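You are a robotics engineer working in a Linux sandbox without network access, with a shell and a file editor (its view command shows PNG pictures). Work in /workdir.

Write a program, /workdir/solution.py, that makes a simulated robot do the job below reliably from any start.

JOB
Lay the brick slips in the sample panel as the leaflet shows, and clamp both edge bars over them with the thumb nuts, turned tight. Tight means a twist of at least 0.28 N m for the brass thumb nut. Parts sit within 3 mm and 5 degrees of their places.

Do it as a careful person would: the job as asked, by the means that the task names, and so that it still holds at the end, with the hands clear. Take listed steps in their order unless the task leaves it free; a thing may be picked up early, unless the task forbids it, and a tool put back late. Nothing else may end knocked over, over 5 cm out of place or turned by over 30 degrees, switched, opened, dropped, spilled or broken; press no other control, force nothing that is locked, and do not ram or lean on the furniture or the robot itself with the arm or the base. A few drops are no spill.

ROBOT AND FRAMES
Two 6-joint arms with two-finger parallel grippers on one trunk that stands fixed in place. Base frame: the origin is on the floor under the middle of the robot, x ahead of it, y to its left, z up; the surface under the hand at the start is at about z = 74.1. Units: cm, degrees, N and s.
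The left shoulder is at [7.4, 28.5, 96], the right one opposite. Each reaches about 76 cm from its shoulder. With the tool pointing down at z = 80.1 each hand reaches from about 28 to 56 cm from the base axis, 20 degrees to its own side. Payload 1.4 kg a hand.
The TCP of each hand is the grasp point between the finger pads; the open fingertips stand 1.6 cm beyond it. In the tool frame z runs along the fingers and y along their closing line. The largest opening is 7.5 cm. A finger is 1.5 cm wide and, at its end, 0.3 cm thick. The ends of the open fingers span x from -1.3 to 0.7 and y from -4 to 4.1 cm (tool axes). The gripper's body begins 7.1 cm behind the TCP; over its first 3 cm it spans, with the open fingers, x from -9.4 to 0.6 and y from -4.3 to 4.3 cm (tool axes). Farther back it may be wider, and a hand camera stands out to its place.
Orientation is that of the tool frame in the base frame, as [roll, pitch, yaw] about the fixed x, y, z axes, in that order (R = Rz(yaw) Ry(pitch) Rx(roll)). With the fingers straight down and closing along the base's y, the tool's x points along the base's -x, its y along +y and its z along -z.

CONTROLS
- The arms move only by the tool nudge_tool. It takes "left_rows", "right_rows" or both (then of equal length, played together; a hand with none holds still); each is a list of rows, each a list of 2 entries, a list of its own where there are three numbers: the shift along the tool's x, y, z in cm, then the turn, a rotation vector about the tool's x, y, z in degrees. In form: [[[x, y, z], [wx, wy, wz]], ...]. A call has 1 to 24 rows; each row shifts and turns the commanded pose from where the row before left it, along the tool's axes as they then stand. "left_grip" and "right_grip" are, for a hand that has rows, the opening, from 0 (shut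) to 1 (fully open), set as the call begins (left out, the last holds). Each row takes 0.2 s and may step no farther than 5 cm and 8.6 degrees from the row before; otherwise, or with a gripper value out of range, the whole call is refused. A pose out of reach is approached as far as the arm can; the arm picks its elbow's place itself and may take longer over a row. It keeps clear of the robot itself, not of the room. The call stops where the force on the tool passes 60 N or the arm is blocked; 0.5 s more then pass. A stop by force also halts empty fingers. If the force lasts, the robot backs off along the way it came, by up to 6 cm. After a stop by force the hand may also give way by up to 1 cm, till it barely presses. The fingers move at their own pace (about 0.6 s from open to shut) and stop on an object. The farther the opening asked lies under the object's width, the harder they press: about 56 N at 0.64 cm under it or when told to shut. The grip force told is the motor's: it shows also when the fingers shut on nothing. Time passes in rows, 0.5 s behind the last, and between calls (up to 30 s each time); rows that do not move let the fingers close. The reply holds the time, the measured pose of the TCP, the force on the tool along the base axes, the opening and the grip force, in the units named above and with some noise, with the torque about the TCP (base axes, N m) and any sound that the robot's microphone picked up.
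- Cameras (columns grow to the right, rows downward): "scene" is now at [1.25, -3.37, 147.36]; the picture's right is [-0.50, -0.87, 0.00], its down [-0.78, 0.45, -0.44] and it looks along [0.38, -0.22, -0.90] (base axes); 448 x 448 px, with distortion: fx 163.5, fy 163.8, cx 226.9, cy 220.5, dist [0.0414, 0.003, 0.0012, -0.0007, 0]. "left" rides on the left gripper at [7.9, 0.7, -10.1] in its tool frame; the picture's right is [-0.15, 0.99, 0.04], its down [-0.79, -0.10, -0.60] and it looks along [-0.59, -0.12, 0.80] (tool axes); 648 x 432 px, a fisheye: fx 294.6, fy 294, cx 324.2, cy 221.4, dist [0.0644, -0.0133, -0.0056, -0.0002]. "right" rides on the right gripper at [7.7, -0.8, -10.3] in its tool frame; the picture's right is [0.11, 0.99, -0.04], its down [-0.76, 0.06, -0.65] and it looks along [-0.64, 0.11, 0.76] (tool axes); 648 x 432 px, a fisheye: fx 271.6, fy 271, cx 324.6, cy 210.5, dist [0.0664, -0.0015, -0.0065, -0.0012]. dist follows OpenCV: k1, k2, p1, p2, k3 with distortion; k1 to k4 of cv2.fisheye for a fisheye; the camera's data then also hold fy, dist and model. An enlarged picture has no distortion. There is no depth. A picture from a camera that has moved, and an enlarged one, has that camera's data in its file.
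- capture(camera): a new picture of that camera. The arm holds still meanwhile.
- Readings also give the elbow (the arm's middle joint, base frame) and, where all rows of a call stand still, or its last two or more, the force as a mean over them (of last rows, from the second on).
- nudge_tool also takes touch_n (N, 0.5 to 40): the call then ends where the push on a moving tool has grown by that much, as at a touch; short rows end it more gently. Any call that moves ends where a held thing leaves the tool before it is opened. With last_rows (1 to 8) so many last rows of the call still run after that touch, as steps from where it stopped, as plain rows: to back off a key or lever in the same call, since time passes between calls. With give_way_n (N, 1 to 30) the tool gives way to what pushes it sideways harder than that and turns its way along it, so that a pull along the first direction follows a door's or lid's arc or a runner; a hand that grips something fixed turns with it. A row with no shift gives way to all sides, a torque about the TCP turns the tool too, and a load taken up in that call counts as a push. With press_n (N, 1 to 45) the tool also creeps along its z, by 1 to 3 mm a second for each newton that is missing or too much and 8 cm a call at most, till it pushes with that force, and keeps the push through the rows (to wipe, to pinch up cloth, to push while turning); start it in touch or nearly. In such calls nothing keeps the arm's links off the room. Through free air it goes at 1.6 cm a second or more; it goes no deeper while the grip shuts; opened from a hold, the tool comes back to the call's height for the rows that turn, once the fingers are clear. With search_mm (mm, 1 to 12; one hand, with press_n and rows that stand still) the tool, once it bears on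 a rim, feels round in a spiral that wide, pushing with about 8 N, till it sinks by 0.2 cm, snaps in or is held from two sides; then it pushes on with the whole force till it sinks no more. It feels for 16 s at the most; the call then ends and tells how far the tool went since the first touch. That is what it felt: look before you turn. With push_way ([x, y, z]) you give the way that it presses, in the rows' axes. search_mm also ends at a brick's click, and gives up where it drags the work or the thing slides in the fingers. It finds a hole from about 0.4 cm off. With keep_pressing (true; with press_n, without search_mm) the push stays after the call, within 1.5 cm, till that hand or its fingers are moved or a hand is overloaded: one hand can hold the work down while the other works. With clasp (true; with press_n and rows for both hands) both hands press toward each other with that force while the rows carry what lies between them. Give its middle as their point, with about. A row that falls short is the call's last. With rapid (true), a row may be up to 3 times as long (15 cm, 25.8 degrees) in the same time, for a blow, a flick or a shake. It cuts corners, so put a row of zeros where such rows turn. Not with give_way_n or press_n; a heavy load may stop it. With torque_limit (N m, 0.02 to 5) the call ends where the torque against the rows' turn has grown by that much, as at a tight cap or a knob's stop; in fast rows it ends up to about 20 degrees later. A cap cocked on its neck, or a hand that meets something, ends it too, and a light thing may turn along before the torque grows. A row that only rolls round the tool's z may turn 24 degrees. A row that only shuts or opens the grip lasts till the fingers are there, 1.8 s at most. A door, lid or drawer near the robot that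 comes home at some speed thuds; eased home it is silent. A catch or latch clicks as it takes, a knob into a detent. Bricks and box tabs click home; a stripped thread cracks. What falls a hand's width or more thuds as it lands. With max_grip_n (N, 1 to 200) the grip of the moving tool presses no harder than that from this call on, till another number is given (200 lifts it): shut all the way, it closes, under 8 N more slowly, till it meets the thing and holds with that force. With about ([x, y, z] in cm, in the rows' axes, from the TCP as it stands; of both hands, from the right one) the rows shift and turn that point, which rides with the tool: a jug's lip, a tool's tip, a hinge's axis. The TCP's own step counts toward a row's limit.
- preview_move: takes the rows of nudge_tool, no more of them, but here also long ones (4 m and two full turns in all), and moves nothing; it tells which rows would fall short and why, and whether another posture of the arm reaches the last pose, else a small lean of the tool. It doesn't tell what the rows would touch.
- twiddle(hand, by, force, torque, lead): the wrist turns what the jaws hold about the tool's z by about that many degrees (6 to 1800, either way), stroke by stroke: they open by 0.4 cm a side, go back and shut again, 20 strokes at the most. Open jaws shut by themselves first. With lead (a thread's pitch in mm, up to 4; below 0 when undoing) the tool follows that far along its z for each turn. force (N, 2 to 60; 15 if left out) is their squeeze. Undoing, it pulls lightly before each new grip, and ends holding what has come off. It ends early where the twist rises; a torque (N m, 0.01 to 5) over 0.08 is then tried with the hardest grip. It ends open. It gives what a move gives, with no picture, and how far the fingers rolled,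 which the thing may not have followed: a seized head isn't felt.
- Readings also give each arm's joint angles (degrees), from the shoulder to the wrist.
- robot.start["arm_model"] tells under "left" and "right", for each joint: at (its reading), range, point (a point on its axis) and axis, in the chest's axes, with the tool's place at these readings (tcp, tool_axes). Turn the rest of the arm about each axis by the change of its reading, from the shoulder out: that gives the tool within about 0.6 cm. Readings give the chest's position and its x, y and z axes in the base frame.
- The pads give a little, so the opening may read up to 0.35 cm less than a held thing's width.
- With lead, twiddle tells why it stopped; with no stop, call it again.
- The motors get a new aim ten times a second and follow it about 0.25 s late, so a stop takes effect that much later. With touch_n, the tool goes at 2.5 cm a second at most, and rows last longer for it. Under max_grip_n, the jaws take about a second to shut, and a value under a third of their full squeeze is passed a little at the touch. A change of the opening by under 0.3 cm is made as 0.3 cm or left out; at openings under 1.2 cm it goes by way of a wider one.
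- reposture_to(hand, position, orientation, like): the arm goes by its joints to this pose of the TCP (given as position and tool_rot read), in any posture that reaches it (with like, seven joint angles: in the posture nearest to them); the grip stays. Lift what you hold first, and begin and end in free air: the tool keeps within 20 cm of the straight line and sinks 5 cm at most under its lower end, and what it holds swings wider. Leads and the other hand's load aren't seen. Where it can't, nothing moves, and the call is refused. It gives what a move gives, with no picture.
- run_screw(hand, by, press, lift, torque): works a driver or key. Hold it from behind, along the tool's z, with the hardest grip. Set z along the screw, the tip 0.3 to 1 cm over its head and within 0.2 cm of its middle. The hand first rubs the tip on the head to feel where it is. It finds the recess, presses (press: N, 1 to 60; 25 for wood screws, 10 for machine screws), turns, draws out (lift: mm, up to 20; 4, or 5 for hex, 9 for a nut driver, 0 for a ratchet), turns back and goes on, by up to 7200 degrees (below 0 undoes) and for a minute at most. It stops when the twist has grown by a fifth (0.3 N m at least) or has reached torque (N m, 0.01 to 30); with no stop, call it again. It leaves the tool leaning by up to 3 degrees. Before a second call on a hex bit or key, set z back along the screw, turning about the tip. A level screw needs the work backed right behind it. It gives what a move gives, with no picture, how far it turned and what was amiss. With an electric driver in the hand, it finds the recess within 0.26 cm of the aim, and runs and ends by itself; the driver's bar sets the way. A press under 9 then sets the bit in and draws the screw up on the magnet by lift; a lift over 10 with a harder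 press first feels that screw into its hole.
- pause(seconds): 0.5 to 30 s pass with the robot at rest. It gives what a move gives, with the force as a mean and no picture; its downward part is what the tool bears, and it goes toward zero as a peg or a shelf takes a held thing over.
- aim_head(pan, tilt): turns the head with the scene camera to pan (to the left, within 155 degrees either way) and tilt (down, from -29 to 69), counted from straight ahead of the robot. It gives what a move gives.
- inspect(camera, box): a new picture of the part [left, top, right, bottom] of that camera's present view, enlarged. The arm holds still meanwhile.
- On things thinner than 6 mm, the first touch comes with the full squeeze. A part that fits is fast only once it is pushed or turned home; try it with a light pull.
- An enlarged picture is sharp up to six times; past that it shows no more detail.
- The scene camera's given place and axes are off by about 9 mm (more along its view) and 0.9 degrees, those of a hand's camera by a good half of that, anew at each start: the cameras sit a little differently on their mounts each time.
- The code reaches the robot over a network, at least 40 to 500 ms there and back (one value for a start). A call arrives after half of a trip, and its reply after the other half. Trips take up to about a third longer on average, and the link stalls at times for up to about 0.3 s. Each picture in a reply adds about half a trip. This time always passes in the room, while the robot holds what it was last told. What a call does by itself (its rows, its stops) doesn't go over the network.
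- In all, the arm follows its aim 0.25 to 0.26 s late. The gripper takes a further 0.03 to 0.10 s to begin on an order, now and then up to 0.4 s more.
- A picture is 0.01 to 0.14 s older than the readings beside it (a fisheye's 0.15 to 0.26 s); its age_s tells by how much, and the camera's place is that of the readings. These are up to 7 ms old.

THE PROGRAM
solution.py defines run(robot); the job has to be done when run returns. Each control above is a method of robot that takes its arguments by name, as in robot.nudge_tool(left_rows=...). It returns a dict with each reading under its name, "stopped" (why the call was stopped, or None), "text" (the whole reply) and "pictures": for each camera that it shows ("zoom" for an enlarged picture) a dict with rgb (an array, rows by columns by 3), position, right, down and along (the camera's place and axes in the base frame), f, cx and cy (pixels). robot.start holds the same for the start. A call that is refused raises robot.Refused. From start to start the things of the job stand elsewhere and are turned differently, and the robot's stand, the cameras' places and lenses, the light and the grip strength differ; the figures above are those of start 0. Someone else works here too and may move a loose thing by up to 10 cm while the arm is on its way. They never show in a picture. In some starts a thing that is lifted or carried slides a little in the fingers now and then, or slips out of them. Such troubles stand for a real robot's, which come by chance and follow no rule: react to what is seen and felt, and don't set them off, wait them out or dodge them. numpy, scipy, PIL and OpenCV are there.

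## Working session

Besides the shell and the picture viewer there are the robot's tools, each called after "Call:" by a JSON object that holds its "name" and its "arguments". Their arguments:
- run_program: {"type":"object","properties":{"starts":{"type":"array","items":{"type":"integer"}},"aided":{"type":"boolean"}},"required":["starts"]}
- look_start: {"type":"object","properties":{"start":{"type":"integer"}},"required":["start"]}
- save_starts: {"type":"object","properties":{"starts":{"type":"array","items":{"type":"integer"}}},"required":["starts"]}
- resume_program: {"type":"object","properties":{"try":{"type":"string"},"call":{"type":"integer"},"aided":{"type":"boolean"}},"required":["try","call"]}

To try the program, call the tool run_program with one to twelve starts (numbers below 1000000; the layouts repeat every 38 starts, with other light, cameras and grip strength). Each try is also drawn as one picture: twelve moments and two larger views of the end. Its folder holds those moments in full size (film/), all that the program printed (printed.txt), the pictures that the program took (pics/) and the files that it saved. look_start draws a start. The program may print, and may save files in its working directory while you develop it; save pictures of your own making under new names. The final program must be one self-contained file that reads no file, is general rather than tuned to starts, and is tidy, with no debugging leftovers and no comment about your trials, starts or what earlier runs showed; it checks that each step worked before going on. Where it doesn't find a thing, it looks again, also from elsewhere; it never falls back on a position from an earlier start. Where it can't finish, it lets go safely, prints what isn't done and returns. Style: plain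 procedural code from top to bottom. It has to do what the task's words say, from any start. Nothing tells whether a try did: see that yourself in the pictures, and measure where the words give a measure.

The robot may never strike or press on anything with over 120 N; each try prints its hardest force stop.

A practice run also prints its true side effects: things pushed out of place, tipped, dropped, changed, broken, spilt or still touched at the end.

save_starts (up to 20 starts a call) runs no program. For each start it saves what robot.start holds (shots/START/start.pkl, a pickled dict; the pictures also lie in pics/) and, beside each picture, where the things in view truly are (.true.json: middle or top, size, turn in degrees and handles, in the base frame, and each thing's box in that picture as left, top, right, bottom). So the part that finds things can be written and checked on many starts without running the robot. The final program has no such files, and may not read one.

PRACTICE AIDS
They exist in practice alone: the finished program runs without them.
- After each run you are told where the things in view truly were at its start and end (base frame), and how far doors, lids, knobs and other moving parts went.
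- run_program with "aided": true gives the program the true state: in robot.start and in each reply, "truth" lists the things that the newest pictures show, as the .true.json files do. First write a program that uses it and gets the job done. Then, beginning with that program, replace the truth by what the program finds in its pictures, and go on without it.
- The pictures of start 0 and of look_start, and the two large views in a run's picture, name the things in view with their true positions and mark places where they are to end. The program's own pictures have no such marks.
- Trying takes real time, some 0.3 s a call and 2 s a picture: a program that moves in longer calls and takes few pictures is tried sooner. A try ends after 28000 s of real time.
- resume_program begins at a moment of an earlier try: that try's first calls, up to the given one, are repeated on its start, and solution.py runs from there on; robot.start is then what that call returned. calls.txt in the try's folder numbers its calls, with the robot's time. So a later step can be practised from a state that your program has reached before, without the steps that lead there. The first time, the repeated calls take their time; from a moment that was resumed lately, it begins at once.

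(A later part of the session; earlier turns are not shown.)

```bash
cd /workdir && cat src/d_plan.py
```

```text
# ---------------------------------------------------------------- free space

# Maps of the table have x along their rows and y along their columns.
MAP_CORNER, MAP_CELL, MAP_SHAPE = np.array([-10.0, -100.0]), 0.4, (280, 440)
# The robot's trunk, and two corners of its plate, which overhangs the table.
TRUNK = np.array([(x, y, z) for x in (-10, 13.5) for y in (-40.5, 40.5) for z in (70, 92)])
TRUNK_PLATE = (-10, -45.4, 77.5), (17.1, 45.4, 85)
# The front, side and top of the zone that the controller keeps the arms out of, and its underside.
TRUNK_ZONE, TRUNK_ZONE_FLOOR = np.array([16.3, 44.6, 87.5]), 78
TRAVEL_HEIGHT = 8.5


def map_points():
    return MAP_CORNER + MAP_CELL * np.moveaxis(np.indices(MAP_SHAPE), 0, -1)


def map_value(grid, points):
    cell = np.clip(np.round((points[..., :2] - MAP_CORNER) / MAP_CELL).astype(int), 0, np.array(MAP_SHAPE) - 1)
    return grid[cell[..., 0], cell[..., 1]]


def map_patch(points):
    """The cells under a convex body."""
    cells = np.int32(np.round((points[:, :2] - MAP_CORNER) / MAP_CELL))[:, ::-1]
    return cv2.fillConvexPoly(np.zeros(MAP_SHAPE, np.uint8), cv2.convexHull(np.ascontiguousarray(cells)), 1) > 0


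def disc(radius):
    return cv2.getStructuringElement(cv2.MORPH_ELLIPSE, (2 * round(radius) + 1,) * 2)


def heights_of(bodies):
    return np.max([map_patch(body) * (body[:, 2].max() - table_height()) for body in bodies], 0)


def panel_heights():
    return heights_of([apply(world["panel"] @ T, corners(kind)) for kind, T in panel_solids() + [("panel", np.eye(4))]])


def map_obstacles(without=None):
    """Maps the height of everything over the table, as it is and with a margin round it."""
    loose = [apply(part["pose"], corners(part["kind"])) for part in world["parts"] if part is not without]
    shoulders = [shoulder(hand) + xyz((-4, 4, 4, -4), (-4, -4, 4, 4), 4) for hand in SIDE]
    heights = np.maximum(heights_of(loose + shoulders + [TRUNK]), np.maximum(world["clutter"], panel_heights() if "panel" in world else 0))
    world["heights"], world["heights with margin"] = heights, cv2.dilate(heights, disc(1.6 / MAP_CELL))
    world["room"] = (cv2.distanceTransform(np.uint8(heights == 0), cv2.DIST_L2, 5) - 0.5) * MAP_CELL


def room_round(kind, T):
    """How far a part at each of these poses would be from the nearest other thing."""
    x, y, _ = corners(kind)[2]
    footprint = xyz(*np.meshgrid(np.linspace(-x, x, int(2 + 1.3 * x)), np.linspace(-y, y, int(2 + y)))).reshape(-1, 3)
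    return map_value(world["room"], apply(T, footprint)).min(-1)


def finger_points(opening):
    outline = [(0.6, 0.3, 1.6), (-0.8, 0.3, 1.5), (-2.0, 0.2, -0.3), (0.7, 0.5, 0), (-3.9, 0.3, -3.4), (0.7, 2.0, -4.7)]
    return np.array([(x, way * (y + opening / 2), z) for way in (-1, 1) for x, y, z in outline])


def body_points(hand, T, joints, opening):
    """The outermost points of the camera (four), the gripper and the wrist's motors, for each hand pose."""
    gripper = [(x, way * y, z) for x in (-9.4, -4.4, 0.6) for way in (-1, 1) for y, z in ((opening / 2 + 2.55, -5), (4.3, -7.3))]
    gripper += [(1.5, 0, -4), (1.2, 0, -8), (2.5, 0, -19)]
    camera = [arms[hand]["mount"][:3, 3] + (x, y, z) for x, z in ((0.9, 0.7), (2.4, -1.2)) for y in (-1.2, 1.2)]
    motors = [(-11, y, z) for y, z in ((0, 3), (0, -3), (3, 0), (-3, 0))] + [(x, y, z) for x, z in ((-5, 0), (-4, -8), (4, -8), (4, 2)) for y in (-4, 4)]
    wrist = pose(apply(T, [-WRIST_TO_TCP])[:, 0], xyz(z=-SIDE[hand] * joints[:, 0])) @ pose(turn=xyz(y=joints[:, 1:4].sum(1)))
    return np.concatenate([apply(T, camera + gripper), apply(wrist, motors)], 1)


def room_to_trunk(hand, joints, opening, sink):
    """How far the hand, as its joints read, stays out of the zone round the trunk."""
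    T = link_poses(hand, joints)[-1]
    points = np.concatenate([body_points(hand, T, joints, opening), apply(T, finger_points(opening))], 1)
    beyond = xyz(points[..., 0], np.abs(points[..., 1]), points[..., 2] - sink) - TRUNK_ZONE
    beyond[:, :4] += 1
    return np.maximum(beyond.max(-1), TRUNK_ZONE_FLOOR - points[..., 2]).min(-1)


def strain(hand, T, opening=FULL_OPENING, sink=0.5):
    """How awkward each hand pose is: infinite where it is out of reach or would touch something.
    The arm may have to be commanded lower by sink."""
    joints, spare = readings_for(hand, T)
    read_and_true = np.array([joints, joints + joint_errors(arms[hand]["errors"], joints)])
    leeway = np.minimum(read_and_true - JOINT_RANGE[:, 0], JOINT_RANGE[:, 1] - read_and_true).min((0, -1))
    fine = (spare > 0.25) & (leeway > 2)
    cost = np.full(spare.shape, np.inf)
    T, joints, spare, leeway = T[fine], joints[fine], spare[fine], leeway[fine]
    fingers, body = apply(T, finger_points(opening)), body_points(hand, T, joints, opening)
    finger_room = (fingers[..., 2] - map_value(world["heights"], fingers)).min(-1) - table_height()
    body_room = (body[..., 2] - map_value(world["heights with margin"], body)).min(-1) - table_height()
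    near, trunk_room = T[:, 0, 3] < 36, np.full(len(T), 9.0)
    trunk_room[near] = room_to_trunk(hand, joints[near], opening, sink)
    awkward = (4 * np.exp(-spare) + 3 * np.exp(-leeway / 6) + np.maximum(spare - 30, 0) / 4
               + 6 * np.exp(-np.abs(body_room) / 1.2) + 7 * np.exp(-np.abs(trunk_room)))
    for barred in arms[hand]["barred"]:
        unlike = (((T - barred) / [0.35, 0.35, 0.35, 6]) ** 2).sum((1, 2))
        awkward = np.where(unlike < 0.4, np.inf, np.maximum(awkward, 15 * np.exp(-unlike)))
    cost[fine] = np.where((finger_room > -0.25) & (body_room > 0.8) & (trunk_room > 0.3), awkward, np.inf)
    return cost


def tip_pose(place, yaw=0, tilt=0, roll=0):
    """The hand with its fingertips at a place, pointing ahead along yaw by tilt from straight down."""
    return pose(place, xyz(z=yaw)) @ pose(turn=-xyz(y=tilt)) @ pose(turn=xyz(z=roll)) @ DOWN @ pose(-FINGERTIP)


def to_polar(hand, T):
    """A hand pose as seen from the shoulder: bearing, radius, height and turn from straight down."""
    tip = apply(T, FINGERTIP) - shoulder(hand)
    bearing = np.degrees(np.arctan2(tip[1], tip[0]))
    return np.r_[bearing, length(tip[:2]), tip[2], turn_of(pose(turn=(0, 0, -bearing)) @ T @ DOWN)]


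def from_polar(hand, polar):
    swing = pose(shoulder(hand), xyz(z=polar[..., 0]))
    return swing @ pose(xyz(polar[..., 1], 0, polar[..., 2]), polar[..., 3:]) @ DOWN @ pose(-FINGERTIP)


def tip_height(T):
    return (T @ np.r_[FINGERTIP, 1])[..., 2] - table_height()


def in_reach(hand, T):
    """A hand pose in free air, drawn toward the shoulder where the arm would run out of stretch."""
    short = np.maximum(np.clip(0.2 * (tip_height(T) - 3), 0, 1.2) - readings_for(hand, T)[1], 0)
    toward = (shoulder(hand) - T[..., :3, 3]) * [1, 1, 0]
    return pose(toward * (short / length(toward))[..., None]) @ T


def lifted(hand, T):
    """A hand pose raised to the height for travel."""
    return in_reach(hand, raised(T, np.maximum(TRAVEL_HEIGHT - tip_height(T), 0)))


def sweep(hand, stops):
    """Closely spaced hand poses through stops given in polar form."""
    legs = []
    for start, end in zip(stops, stops[1:]):
        count = int(1 + length((end - start) / [3.5, 3, 2, 7, 7, 7]))
        legs.append(start + (end - start) * np.arange(1, count + 1)[:, None] / count)
    return from_polar(hand, np.vstack(legs))


def route(hand, start, goal, opening):
    """A free way from one hand pose to another: up, round the shoulder, and down."""
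    first, last = to_polar(hand, lifted(hand, start)), to_polar(hand, lifted(hand, goal))
    detours = [[]]
    for rise in (0, 6):
        for radius in (48, 40, 32, 25):
            for upright in (1, 0):
                detours.append([np.r_[end[0], radius, max(first[2], last[2]) + rise, end[3:] * upright] for end in (first, last)])
    costs = []
    for detour in detours:
        strains = strain(hand, sweep(hand, [first] + detour + [last]), opening)
        tight_start = np.isfinite(strains).argmax()
        costs.append(100 * tight_start + (strains[tight_start:] + 1).sum())
    if min(costs) > 1000:
        raise Trouble("there is no free way for the arm")
    return sweep(hand, [to_polar(hand, start), first] + detours[np.argmin(costs)] + [last, to_polar(hand, goal)])


# ---------------------------------------------------------------- choosing grips

# How far the fingertips go below a part's top, and where along it they may hold it. A long slip
# is held toward the end nearer the hand's camera, so that this end stays in view.
GRIP_DEPTH = {"yellow slip": 0.9, "red slip": 0.9, "half slip": 0.8, "edge bar": 0.87, "thumb nut": 1.15}
GRIP_PLACES = {"yellow slip": (3.2, 4.5), "red slip": (3.2, 4.5), "half slip": (0.5, -1.5, 2.5),
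               "edge bar": (0.5, -1.5, 2.5), "thumb nut": (0,)}
# Tilted farther than this, the shut fingers touch with their slippery backs instead of their pads.
PAD_TILT = 43


def variety(count):
    """Chance costs, which make a step go another way after it has failed."""
    return world["chance"].uniform(0, min(world["failures"], 3), count)


def grips_for(kind):
    """Hand poses in a part's frame, and how poor a grip each is."""
    turns, tilts = (0, 180), (-20, -10, 0, 10, 18, 25, 31, 36)
    if kind == "thumb nut":
        turns, tilts = np.arange(0, 360, 15), tilts + (40, 44, 47, 50)
    turn, tilt, place = (a.ravel() for a in np.meshgrid(turns, tilts, GRIP_PLACES[kind]))
    tip = xyz(-place, 0, SIZE[kind][2] - GRIP_DEPTH[kind]) * world["scale"] + xyz(z=0.5 * np.abs(np.sin(np.radians(tilt))))
    return pose(turn=xyz(z=turn)) @ tip_pose(tip, 0, tilt), (tilt / 20) ** 2 + 0.5 * np.abs(place - GRIP_PLACES[kind][0])


def same_looks(kind):
    """The turns that leave a part as it was."""
    return pose(turn=xyz(z=np.arange(0, 360, 15 if kind == "thumb nut" else 180)))


def opening_for(kind):
    return min(size_of(kind)[1] + 1.5, FULL_OPENING)


def grip_strain(hand, T, opening, sink=0.5):
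    """The strain of going down to hand poses from the height for travel."""
    cost = strain(hand, T, opening, sink)
    cost[cost < np.inf] += 0.5 * strain(hand, lifted(hand, T[cost < np.inf]), opening)
    return cost


def seat_strain(hand, kind, seats, grips):
    """For each grip: the least strain of seating the part with it, and the seat and pose for that."""
    choices = [(seat, seat_pose(seat) @ turn) for seat in seats for turn in same_looks(kind)]
    hands = raised(world["panel"] @ np.array([T for _, T in choices])[:, None] @ grips, 1.0)
    costs = grip_strain(hand, hands, size_of(kind)[1])
    if kind == "thumb nut":
        for swing in (-25, 25):
            costs += strain(hand, hands @ pose(turn=(0, 0, swing)), size_of(kind)[1])
        costs[:, slant(grips) > 1] = np.inf
    # Each arm takes the seats on its own side first.
    costs += np.array([[-0.15 * SIDE[hand] * (world["panel"][:3, :3] @ T[:3, 3])[1]] for _, T in choices])
    return costs.min(0), [choices[i] for i in costs.argmin(0)]


def free_spots(kind, turn_step=30):
    """Poses on the bare table where a part can be put down for a new grip."""
    x, y, turn = (a.ravel() for a in np.meshgrid(np.arange(20, 62, 3), np.arange(-66, 45, 3), np.arange(0, 360, turn_step)))
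    spots = pose(xyz(x, y, table_height()), xyz(z=turn))
    return spots[(room_round(kind, spots) > 1.8) & map_value(world["table"], apply(spots, corners(kind))).all(1)]


def righting_grips(tip):
    """Hand poses round a nut that lies tipped over, in its frame, and how poor a grip each is.
    Only those straight across its head are good."""
    turns = (0, 180) if tip == 180 else np.add.outer((0, 90, 180, 270), (-20, 0, 20))
    turn, tilt = (a.ravel() for a in np.meshgrid(turns, (-30, 0, 25, 45)))
    hands = tip_pose(apply(stance(tip), xyz(z=NUT_HEAD * world["scale"])), turn, tilt) @ pose((0, 0, 0.55))
    too_low = 0.2 - apply(hands, finger_points(0))[..., 2].min(1)
    return inv(stance(tip)) @ raised(hands, np.maximum(too_low, 0)), 9 * (turn % 180 != 0)


def plan_righting(part):
    """The next move for a nut on its rim or upside down. It is taken with the hand tilted one way
    and put down with the hand tilted the other way, or first put where a hand can do that."""
    kind, tip, opening = part["kind"], tipping(part["pose"]), opening_for(part["kind"])
    (grips, poor), turns, spots = righting_grips(tip), same_looks(kind)[:1 if tip == 90 else None], free_spots(kind)
    there = {(hand, by): grip_strain(hand, spots[:, None] @ stance(tip - by) @ grips, opening) + poor for hand in SIDE for by in (0, 75)}
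    onward = np.min([(there[hand, 0] + there[hand, 75].min(0)).min(1) for hand in SIDE], 0) + 6
    remote = 0.05 * length(spots[:, :3, 3] - part["pose"][:3, 3]) + 6 / room_round(kind, spots) + variety(len(spots))
    plans = []
    for (hand, by), put in there.items():
        take = grip_strain(hand, part["pose"] @ turns[:, None] @ grips, opening) + variety(len(grips))
        total = take.min(0) + put + remote[:, None] + (poor if by else onward[:, None])
        spot, best = np.unravel_index(total.argmin(), total.shape)
        turn = turns[take[:, best].argmin()]
        plans.append((total[spot, best], hand, turn @ grips[best], None, spots[spot] @ stance(tip - by) @ inv(turn)))
    return min(plans, key=lambda plan: plan[0])


def plan_move(part, away_from=None):
    """The best next move for a part, straight to a seat or to a spot from which it can be seated:
    (cost, hand, grip, seat or None, pose there). With away_from, it only makes room for that part."""
    kind = part["kind"]
    map_obstacles(part)
    if tipping(part["pose"]):
        return plan_righting(part)
    grips, poor = grips_for(kind)
    take, put, plans = {}, {}, []
    for hand in SIDE:
        take[hand] = poor + grip_strain(hand, part["pose"] @ grips, opening_for(kind)) + variety(len(grips)) + variety(1)
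        put[hand], where = seat_strain(hand, kind, open_seats(kind), grips)
        best = np.argmin(take[hand] + put[hand] + poor)
        plans.append(((take[hand] + put[hand] + poor)[best], hand, grips[best], *where[best]))
    spots = free_spots(kind, 360 if kind == "thumb nut" else 30)
    if away_from:
        plans, spots = [(np.inf, None, None, None, None)], spots[length(spots[:, :3, 3] - away_from["pose"][:3, 3]) > 30]
    if min(plan[0] for plan in plans) > 6 and len(spots) and np.isfinite(list(take.values())).any():
        there = {hand: grip_strain(hand, spots[:, None] @ grips, opening_for(kind)) for hand in SIDE}
        onward = np.min([(there[hand] + 2 * poor + put[hand]).min(1) for hand in SIDE], 0)
        by_second_spot = [(there[hand] + poor + (there[hand] + onward[:, None]).min(0)).min(1) + 6 for hand in SIDE]
        onward = np.min([onward] + by_second_spot, 0) + 0.03 * length(spots[:, :3, 3] - part["pose"][:3, 3])
        for hand in SIDE:
            total = take[hand] + there[hand] + onward[:, None] + 6
            spot, best = np.unravel_index(total.argmin(), total.shape)
            plans.append((total[spot, best], hand, grips[best], None, spots[spot]))
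    return min(plans, key=lambda plan: plan[0])


def best_press(hand, part, shift):
    """The least strain of drawing a part along, and the hand's pose in the part's frame for that.
    The fingertips press ahead of the middle, so that the part trails straight."""
    size, way = size_of(part["kind"]), shift @ part["pose"][:3, :3]
    foremost = way * ((size[:2] / 2 - 1.2) / (np.abs(way[:2]) + 1e-9)).min()
    bearing = to_polar(hand, tip_pose(part["pose"][:3, 3]))[0]
    ahead, yaw, tilt, roll = (a.ravel() for a in np.meshgrid((0.25, 1), (bearing, 0), (-30, -15, 0, 15, 30, PAD_TILT, 50, 58, 64), np.arange(-105, 106, 15)))
    presses = tip_pose(apply(part["pose"], ahead[:, None] * foremost + xyz(z=size[2])), yaw, tilt, roll)
    cost = sum(grip_strain(hand, pose(share * shift) @ presses, 0, 3) for share in (0, 0.5, 1)) / 3
    cost += ahead + (tilt / 40) ** 2 + 5 * (tilt > PAD_TILT) + (roll / 120) ** 2 + variety(len(cost))
    return cost.min(), inv(part["pose"]) @ presses[cost.argmin()]


def plan_slide(part):
    """The first stroke of sliding a part, under the shut fingers, to where it can be gripped:
    (cost, hand, the hand's pose in the part's frame, shift)."""
    kind, start = part["kind"], part["pose"]
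    map_obstacles(part)

    def strokes(step, lengths):
        angle, far = np.meshgrid(np.radians(np.arange(0, 360, step)), lengths)
        return xyz(far * np.cos(angle), far * np.sin(angle)).reshape(-1, 3)

    def tightness(before, shifts):
        way = pose(before[:, None] + shifts[:, None] * np.linspace(0.1, 1, 10)[:, None]) @ start
        room = room_round(kind, way)
        free = (room.min(1) > min(0.5, room_round(kind, start) - 0.1)) & (room[:, -1] > 0.5)
        on_table = way[:, -1, 0, 3] > min(start[0, 3] - 0.1, 22)
        return np.where(free & on_table, length(shifts) * (0.15 + 0.5 * np.exp(-room).mean(1)), np.inf)

    first, second = strokes(6, (1.5, 3, 5, 8, 11, 15, 19, 23, 28)), strokes(45, (0, 3, 6, 10))[7:]
    cost = tightness(0 * first, first)
    first, cost = np.repeat(first[cost < np.inf], len(second), 0), np.repeat(cost[cost < np.inf], len(second))
    second = np.resize(second, first.shape)
    cost = cost + tightness(first, second) + 0.7 * second.any(1) + variety(len(cost))
    first, second, cost = first[cost < np.inf], second[cost < np.inf], cost[cost < np.inf]
    ends, index = np.unique(np.round((first + second) / [1, 2, 1]) * [1, 2, 1], axis=0, return_inverse=True)
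    grips, poor = grips_for(kind)
    there = (pose(ends) @ start)[:, None] @ grips[poor < 2]
    cost += np.min([(grip_strain(hand, there, opening_for(kind) + 1) + poor[poor < 2]).min(1) for hand in SIDE], 0)[index]

    plans = [(np.inf, None, None, None)]
    for _ in range(30):
        if not np.isfinite(cost).any():
            break
        best = cost.argmin()
        shift = first[best] * min(1, 12 / length(first[best]))
        for hand in SIDE:
            effort, press = best_press(hand, part, shift)
            plans.append((effort + cost[best], hand, press, shift))
        cost[length(first - first[best]) < 0.1 * length(first[best])] = np.inf
    return min(plans, key=lambda plan: plan[0])
```

```bash
cd /workdir && cat src/e_arm.py src/g_main.py
```

```text
# ---------------------------------------------------------------- moving an arm

def note(hand, reply):
    """Keeps an arm's readings. The first joint has play, so it trails its motor."""
    arm, read = arms[hand], pose(reply[hand + "_position"])
    read[:3, :3] = Rotation.from_euler("xyz", reply[hand + "_tool_rot"], degrees=True).as_matrix()
    joints = joints_for(hand, read)[0]
    swung = joints[0] - arm.get("joints", joints)[0]
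    arm.update(read=read, joints=joints, opening=reply[hand + "_opening"], twist=reply[hand + "_wrist_torque"][2],
               trail=np.clip(arm.get("trail", 0) - swung / BASE_PLAY, -1, 1))


def hand_pose(hand, then=None):
    """Where the fingers are now, or were at earlier readings."""
    arm = arms[hand]
    readings = then or arm
    return true_pose(hand, arm["errors"], readings["joints"] + [readings["trail"] * BASE_PLAY, 0, 0, 0, 0, 0])


def commanded(hand):
    """Where the motors are sent: beyond the aim by what friction holds each joint back, and by
    what it gives under the force that the fingertips are to push with."""
    arm = arms[hand]
    joints = joints_for(hand, arm["aim"])[0]
    tips = (link_poses(hand, joints + np.eye(7, 6))[-1] @ pose(FINGERTIP))[:, :3, 3]
    torques = (tips[:6] - tips[6]) @ arm["push"] / np.radians(100)
    return link_poses(hand, joints + arm["drag"] + JOINT_GIVE * torques)[-1]


def send(robot, hand, aims, opening=None, push=(0, 0, 0), **options):
    """Leads the arm through the aims, which are poses as it reads them. Tells whether it got
    through without a stop."""
    arm, rows = arms[hand], []
    for aim in aims:
        before, change = commanded(hand), joints_for(hand, aim)[0] - joints_for(hand, arm["aim"])[0]
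        full = JOINT_DRAG * [1, to_polar(hand, aim)[1] / 45, 1, 1, 1, 1]
        arm.update(aim=aim, drag=np.clip(arm["drag"] + 3 * change, -full, full), push=np.clip(push, arm["push"] - 2, arm["push"] + 2))
        step = inv(before) @ commanded(hand)
        turn = turn_of(step)
        count = int(1 + max(length(step[:3, 3]) / 4.5, length(turn) / (24 if options.get("rapid") else 8)))
        rows += [[(step[:3, 3] / count @ pose(turn=turn * i / count)[:3, :3]).tolist(), (turn / count).tolist()] for i in range(count)]
    if opening is not None:
        options[hand + "_grip"] = float(min(opening / FULL_OPENING, 1))
    for first in range(0, len(rows), 24):
        reply = robot.nudge_tool(**{hand + "_rows": rows[first:first + 24]}, **options)
        note(hand, reply)
        if reply["stopped"] or "out of reach" in reply["text"]:
            arm.update(aim=arm["read"], push=np.zeros(3))
            if "robot's body" in reply["text"]:
                arm["barred"].append(hand_pose(hand))
            return False
    return True


def set_opening(robot, hand, opening, **options):
    send(robot, hand, [arms[hand]["aim"]] * 6, opening, **options)


def move(robot, hand, goal, **options):
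    """Moves the hand straight by what lies between it and the goal. Of the lead that the aim
    already has, only so much is kept, which bounds the push on anything in the way."""
    arm, bound = arms[hand], np.repeat([0.6, 2], 3)
    lead = gap(arm["read"], arm["aim"])
    step = gap(hand_pose(hand), in_reach(hand, goal)) + np.clip(lead, -bound, bound) - lead
    count = int(1 + length(step[:3]) / 1.2)
    return send(robot, hand, [stepped(arm["aim"], step * share) for share in np.linspace(0.2 / count, 1, count + 1)], **options)


def settle(robot, hand, goal, across, height, turn, tries=5):
    """Corrects the hand's pose until it is near enough to the goal."""
    goal = in_reach(hand, goal)
    for _ in range(tries):
        miss = gap(hand_pose(hand), goal)
        if is_within(miss, across, height, turn):
            return True
        move(robot, hand, goal if abs(miss[2]) > height else raised(goal, -miss[2]))
    return is_within(gap(hand_pose(hand), goal), across, height, turn)


def travel(robot, hand, goal, opening=None):
    """Takes the hand to the goal over everything on the table."""
    arm, goal = arms[hand], in_reach(hand, goal)
    way = route(hand, hand_pose(hand), goal, arm["opening"] if opening is None else opening)
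    arm["aim"] = arm["read"]
    through = send(robot, hand, link_poses(hand, readings_for(hand, way)[0])[-1], opening)
    arm["aim"] = arm["read"]
    if not through or not settle(robot, hand, goal, 0.9, 0.9, 3, 3):
        raise Trouble("the arm did not arrive")


def park(robot, hand):
    """Swings the arm aside, clear of the other arm and of the head camera's view."""
    rest = from_polar(hand, np.array([100 * SIDE[hand], 26, 0, 0, 0, 0]))
    if length(gap(hand_pose(hand), rest)[:3]) > 5:
        travel(robot, hand, rest)


# ---------------------------------------------------------------- the hand cameras

def look(robot, hand):
    """A picture by the hand's camera, with the hand itself and the lens's rim masked."""
    picture, T = prepared(robot.capture(camera=hand)["pictures"][hand]), hand_pose(hand)
    picture["camera"] = T @ arms[hand]["mount"]
    rows, columns = np.indices(picture["usable"].shape)
    picture["usable"][np.hypot(columns - picture["cx"], rows - picture["cy"]) > 1.08 * picture["f"]] = 0
    for finger in finger_points(arms[hand]["opening"]).reshape(2, -1, 3):
        finger = np.vstack([finger, finger[-2:] + [(-2.5, 0, -4), (0, 0.5, -2.4)]])
        face = finger * [1, 0, 1] + xyz(y=np.sign(finger[0, 1]) * arms[hand]["opening"] / 2)
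        blot(picture, apply(T, np.vstack([finger, face])), 4)
    for y in np.arange(-12, 12, 2):
        blot(picture, apply(T, [(0.7, y + dy, z) for dy in (0, 2) for z in (-6.8, -11)]), 4)
    return picture


def find_mount(robot, hand):
    """Measures where the camera sits on the hand, from the outline of the open fingers."""
    picture = prepared(robot.capture(camera=hand)["pictures"][hand])
    picture["camera"] = inv(arms[hand]["read"]) @ picture["camera"]
    fingers, score = fit(picture, np.eye(4), finger_edges, (0.7, 0.6, 0.7, 0.06, 0.06, 0.3))
    return score, inv(fingers) @ picture["camera"]


def calibration_views(hand):
    """Varied hand poses from which the camera sees much of the panel."""
    side, views = SIDE[hand], []
    for along, across, height, yaw, tilt in ((8, -2, 17, -20, 10), (12, 2, 10, -75, 4), (-4, -3, 9, -85, 20), (-6, -4, 10, -10, 10),
                                             (13, -3, 9, 35, -6), (11, 3, 9, 0, 30), (4, -5, 9, -120, 3), (15, -4, 7, -30, 0)):
        middle = world["panel"][:3, 3] + (across, side * along, height)
        toward = (shoulder(hand) - middle) * [1, 1, 0]
        choices = tip_pose(middle + np.arange(0, 14, 2)[:, None] * toward / length(toward), side * yaw, tilt)
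        views += list(choices[strain(hand, choices) < 2][:1])
    return views


def show_panel(robot, hand):
    """Shows the panel to a hand's camera from several sides, and keeps the pictures and readings."""
    arm, best, sights = arms[hand], 0, []
    map_obstacles()
    for view in calibration_views(hand):
        travel(robot, hand, view, FULL_OPENING)
        if best < 0.72:
            score, mount = find_mount(robot, hand)
            if score > best:
                best, arm["mount"] = score, mount
        sights.append({"joints": arm["joints"], "trail": arm["trail"], "picture": look(robot, hand)})
    park(robot, hand)
    arm["sights"] = sights


def solve_errors(hand):
    """Works out from the pictures of the panel where the fingers truly are for given readings."""
    arm = arms[hand]

    def misses(unknowns):
        arm["errors"] = unknowns * ERROR_SPREAD
        rows = [gap(hand_pose(hand, sight), T) / np.repeat([0.08, 0.15], 3) for sight, T in seen]
        return np.concatenate(rows + [unknowns])

    solution = np.zeros(len(ERROR_SPREAD))
    for shift, turn in ((1.2, 2.5), (0.5, 1.0), (0.2, 0.4)):
        seen = []
        for sight in arm["sights"]:
            T, picture = hand_pose(hand, sight), sight["picture"]
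            picture["camera"] = T @ arm["mount"]
            panel, score = fit(picture, world["panel"], panel_edges, [shift] * 3 + [turn] * 3, apply(inv(world["panel"]), T[:3, 3]))
            if score > 0.35:
                seen.append((sight, world["panel"] @ inv(panel) @ T))
        if len(seen) < 2:
            raise Trouble(f"the {hand} hand's camera does not find the panel")
        solution = least_squares(misses, solution, loss="soft_l1", f_scale=3, max_nfev=15).x
        misses(solution)


# ---------------------------------------------------------------- the job

TRIES = 8
HEAD_AIMS = [(0, 60), (-20, 60), (20, 60), (0, 50), (0, 69), (-40, 60), (40, 60), (-20, 45)]
# Where the hand cameras search, ahead of the robot and beside the panel's middle. The strip
# along the trunk, which the head camera can't see, comes first.
SEARCH_PLACES = [(19, -12), (19, 12), (19, -38), (19, 38)] + [(x, y) for x in (40, 62) for y in (-38, -12, 12, 38)]


def park_all(robot, but=None):
    for hand in SIDE:
        if hand != but:
            park(robot, hand)


def search(robot, place):
    """Looks for parts round a place on the table with a hand's camera."""
    yaw, back = (a.ravel() for a in np.meshgrid(np.arange(-120, 121, 15), (7, 12, 17)))
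    views = tip_pose(place + (0, 0, 17), yaw) @ pose(xyz(back))
    views, back = (a[apply(views, [arms["left"]["mount"][:3, 3]])[:, 0, 0] > 17] for a in (views, back))
    costs = {hand: strain(hand, views) + 0.2 * back + variety(len(views)) for hand in SIDE}
    hand = min(SIDE, key=lambda hand: costs[hand].min())
    if costs[hand].min() < np.inf:
        park_all(robot, but=hand)
        travel(robot, hand, views[costs[hand].argmin()], FULL_OPENING)
        view = plan_view([look(robot, hand)])
        rows, columns = np.indices(view["usable"].shape)
        view["usable"][np.hypot(columns - view["cx"], rows - view["cy"]) > 1.4 * view["f"]] = 0
        for leaflet in world["leaflets"]:
            blot(view, leaflet, 3)
        if world["nuts' turn"]:
            blot(view, np.vstack([apply(world["panel"] @ T, corners(kind, 0.5)) for kind, T in panel_solids()]), 0)
        note_parts(view, candidates(view, 0.1))


def look_over(robot):
    """Surveys the table, and searches with the hands for what is missing then."""
    map_obstacles()
    park_all(robot)
    survey(robot)
    for x, y in SEARCH_PLACES:
        if world["gauged"] and any(map(is_missing, KINDS)):
            map_obstacles()
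            with suppress(Trouble):
                search(robot, xyz(x, y + world["panel"][1, 3], table_height()))


def face_panel(robot):
    map_obstacles()
    park_all(robot)
    pan, tilt = HEAD_AIMS[world["failures"]]
    robot.aim_head(pan=pan, tilt=tilt)
    find_panel(robot)


def calibrate(robot, hand):
    show_panel(robot, hand)
    solve_errors(hand)


def gauge(robot):
    """Measures the kit's scale by shutting the fingers on the slip that is easiest to reach."""
    choices = [(np.inf, None, None, None)]
    for part in world["parts"]:
        if part["kind"].endswith("slip"):
            map_obstacles(part)
            grips, poor = grips_for(part["kind"])
            for hand in SIDE:
                cost = poor + grip_strain(hand, part["pose"] @ grips, FULL_OPENING) + variety(len(grips)) + variety(1)
                choices.append((cost.min() + (part["kind"] == "half slip"), hand, part, grips[cost.argmin()]))
    cost, hand, part, grip = min(choices, key=lambda choice: choice[0])
    if cost == np.inf:
        raise Trouble("no slip can be reached")
    map_obstacles(part)
    approach(robot, hand, part, grip)
    grasp(robot, hand, part, grip)
    width = arms[hand]["opening"] + PAD_GIVE
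    open_and_leave(robot, hand, width + 1)
    park(robot, hand)
    set_scale(width / SIZE[part["kind"]][1])
    for hand in SIDE:
        solve_errors(hand)
    world.update(parts=[], gauged=True)


def best_plan(planner, parts):
    return min((planner(part) + (part,) for part in parts), key=lambda plan: plan[0])


def plan_room(blocked):
    """The move of a neighbour that does most to free a part that can't be reached."""
    plans, parts = [(np.inf,) * 6], world["parts"]
    for other in parts:
        distance = length(other["pose"][:3, 3] - blocked["pose"][:3, 3])
        if other is not blocked and distance < 28:
            cost, *rest = plan_move(other, away_from=blocked)
            forget(other)
            plans.append((cost + distance / 5 + min(plan_move(blocked)[0], plan_slide(blocked)[0], 60), *rest, other))
            world["parts"] = parts
    return min(plans, key=lambda plan: plan[0])


def advance(robot, kind):
    """Makes the best next move toward seating a part of this kind: takes it if it can be gripped,
    or slides it to where it can (a nut would tip over), or else makes room round it."""
    parts = loose_parts(kind)
    cost, hand, grip, seat, target, part = best_plan(plan_move, parts)
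    if cost == np.inf:
        cost, hand, press, shift, part = best_plan(plan_slide, parts)
        if cost < np.inf and kind != "thumb nut":
            map_obstacles(part)
            park_all(robot, but=hand)
            slide(robot, hand, part, press, shift)
            return
        cost, hand, grip, seat, target, part, _ = best_plan(plan_room, parts)
    if cost == np.inf:
        for part in parts:
            forget(part)
        raise Trouble(f"no {kind} can be reached")
    map_obstacles(part)
    park_all(robot, but=hand)
    if not approach(robot, hand, part, grip):
        return
    pick_up(robot, hand, part, grip)
    if seat is None:
        set_down(robot, hand, target)
    elif kind == "thumb nut":
        screw_on(robot, hand, seat)
    else:
        seat_load(robot, hand, seat, target)


def return_to(robot, part, seat):
    """Finishes a part that was left or dropped at its seat."""
    map_obstacles(part)
    grips, poor = grips_for(part["kind"])
    plans = []
    for hand in SIDE:
        cost, where = seat_strain(hand, part["kind"], [seat], grips)
        cost = cost + poor + variety(len(grips))
        plans.append((cost.min(), hand, where[cost.argmin()][1], grips[cost.argmin()]))
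    _, hand, target, grip = min(plans, key=lambda plan: plan[0])
    park_all(robot, but=hand)
    finish_in_place(robot, hand, seat, target, grip)
    forget(part)


def seat_one(robot, kind):
    """Brings one more part of this kind into a seat."""
    seats = open_seats(kind)
    for _ in range(10):
        at_seat = [(part, seat) for part in loose_parts(kind) for seat in seats for turn in same_looks(kind)
                   if is_within(gap(part["pose"], world["panel"] @ seat_pose(seat) @ turn), 0.8, 3, 8)]
        if at_seat and (world["failures"] < 3 or kind == "thumb nut"):
            return_to(robot, *at_seat[0])
        elif loose_parts(kind):
            advance(robot, kind)
        else:
            raise Trouble(f"no loose {kind} is in sight")
        if open_seats(kind) != seats:
            return
    raise Trouble(f"the {kind} gets no nearer to its place")


def free_hand(robot, hand):
    """After a failed step: takes the hand up and away from the trunk, and puts down what it still holds."""
    arm = arms[hand]
    if arm["load"] and arm["opening"] < 0.5:
        if arm["load"]["kind"] != "thumb nut":
            note_drop(arm["load"]["kind"], hand_pose(hand) @ arm["load"]["pose"])
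        arm["load"] = None
    map_obstacles()
    if hand_pose(hand)[2, 3] < TRUNK_ZONE[2]:
        move(robot, hand, lifted(hand, hand_pose(hand)))
        move(robot, hand, lifted(hand, pose(xyz(np.clip(26 - hand_pose(hand)[0, 3], 0, 5))) @ hand_pose(hand)))
    if arm["load"]:
        kind, grip = arm["load"]["kind"], inv(arm["load"]["pose"])
        spots = free_spots(kind) @ arm["load"]["stance"]
        cost = grip_strain(hand, spots @ grip, opening_for(kind)) + 0.05 * length(spots[:, :3, 3] - hand_pose(hand)[:3, 3])
        if not np.isfinite(cost).any():
            raise Trouble(f"there is no room to put the {kind} down")
        set_down(robot, hand, spots[np.argmin(cost + variety(len(cost)))])


def insist(robot, step, *arguments):
    """Does a step. Where it fails, the hands are freed, the table is looked over and it is tried again."""
    for world["failures"] in range(TRIES):
        try:
            if world["failures"] and "panel" in world:
                for hand in SIDE:
                    free_hand(robot, hand)
                look_over(robot)
            step(robot, *arguments)
            return
        except (Trouble, robot.Refused) as trouble:
            print(f"A step failed: {trouble}.")
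    raise Trouble(f"the step failed {TRIES} times")


def run(robot):
    for hand in SIDE:
        arms[hand] = {"push": np.zeros(3), "drag": np.zeros(6), "errors": np.zeros(len(ERROR_SPREAD)), "barred": [], "load": None}
        note(hand, robot.start)
        arms[hand].update(aim=arms[hand]["read"], mount=inv(arms[hand]["read"]) @ prepared(robot.start["pictures"][hand])["camera"])
    world.clear()
    world.update({"scale": 1.0, "table height": ROUGH_TABLE_HEIGHT, "head error": np.eye(4), "parts": [], "seated": {},
                  "gauged": False, "nuts' turn": False, "clutter": np.zeros(MAP_SHAPE), "table": map_points()[..., 0] > 25,
                  "chance": np.random.default_rng(0)})
    try:
        insist(robot, face_panel)
        insist(robot, look_over)
        for hand in SIDE:
            insist(robot, calibrate, hand)
        insist(robot, gauge)
        for _ in range(2 * len(SEATS)):
            insist(robot, look_over)
            unfinished = [kind for kind in KINDS if open_seats(kind)]
            if not unfinished:
                break
            insist(robot, seat_one, unfinished[0])
    except Trouble as trouble:
        print(f"Giving up: {trouble}.")
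        for hand in SIDE:
            with suppress(Trouble, robot.Refused):
                free_hand(robot, hand)
                park(robot, hand)
    undone = [f"{len(open_seats(kind))} x {kind}" for kind in KINDS if open_seats(kind)]
    print("Not done: " + ", ".join(undone) if undone else "The panel is laid and both thumb nuts are tight.")
```

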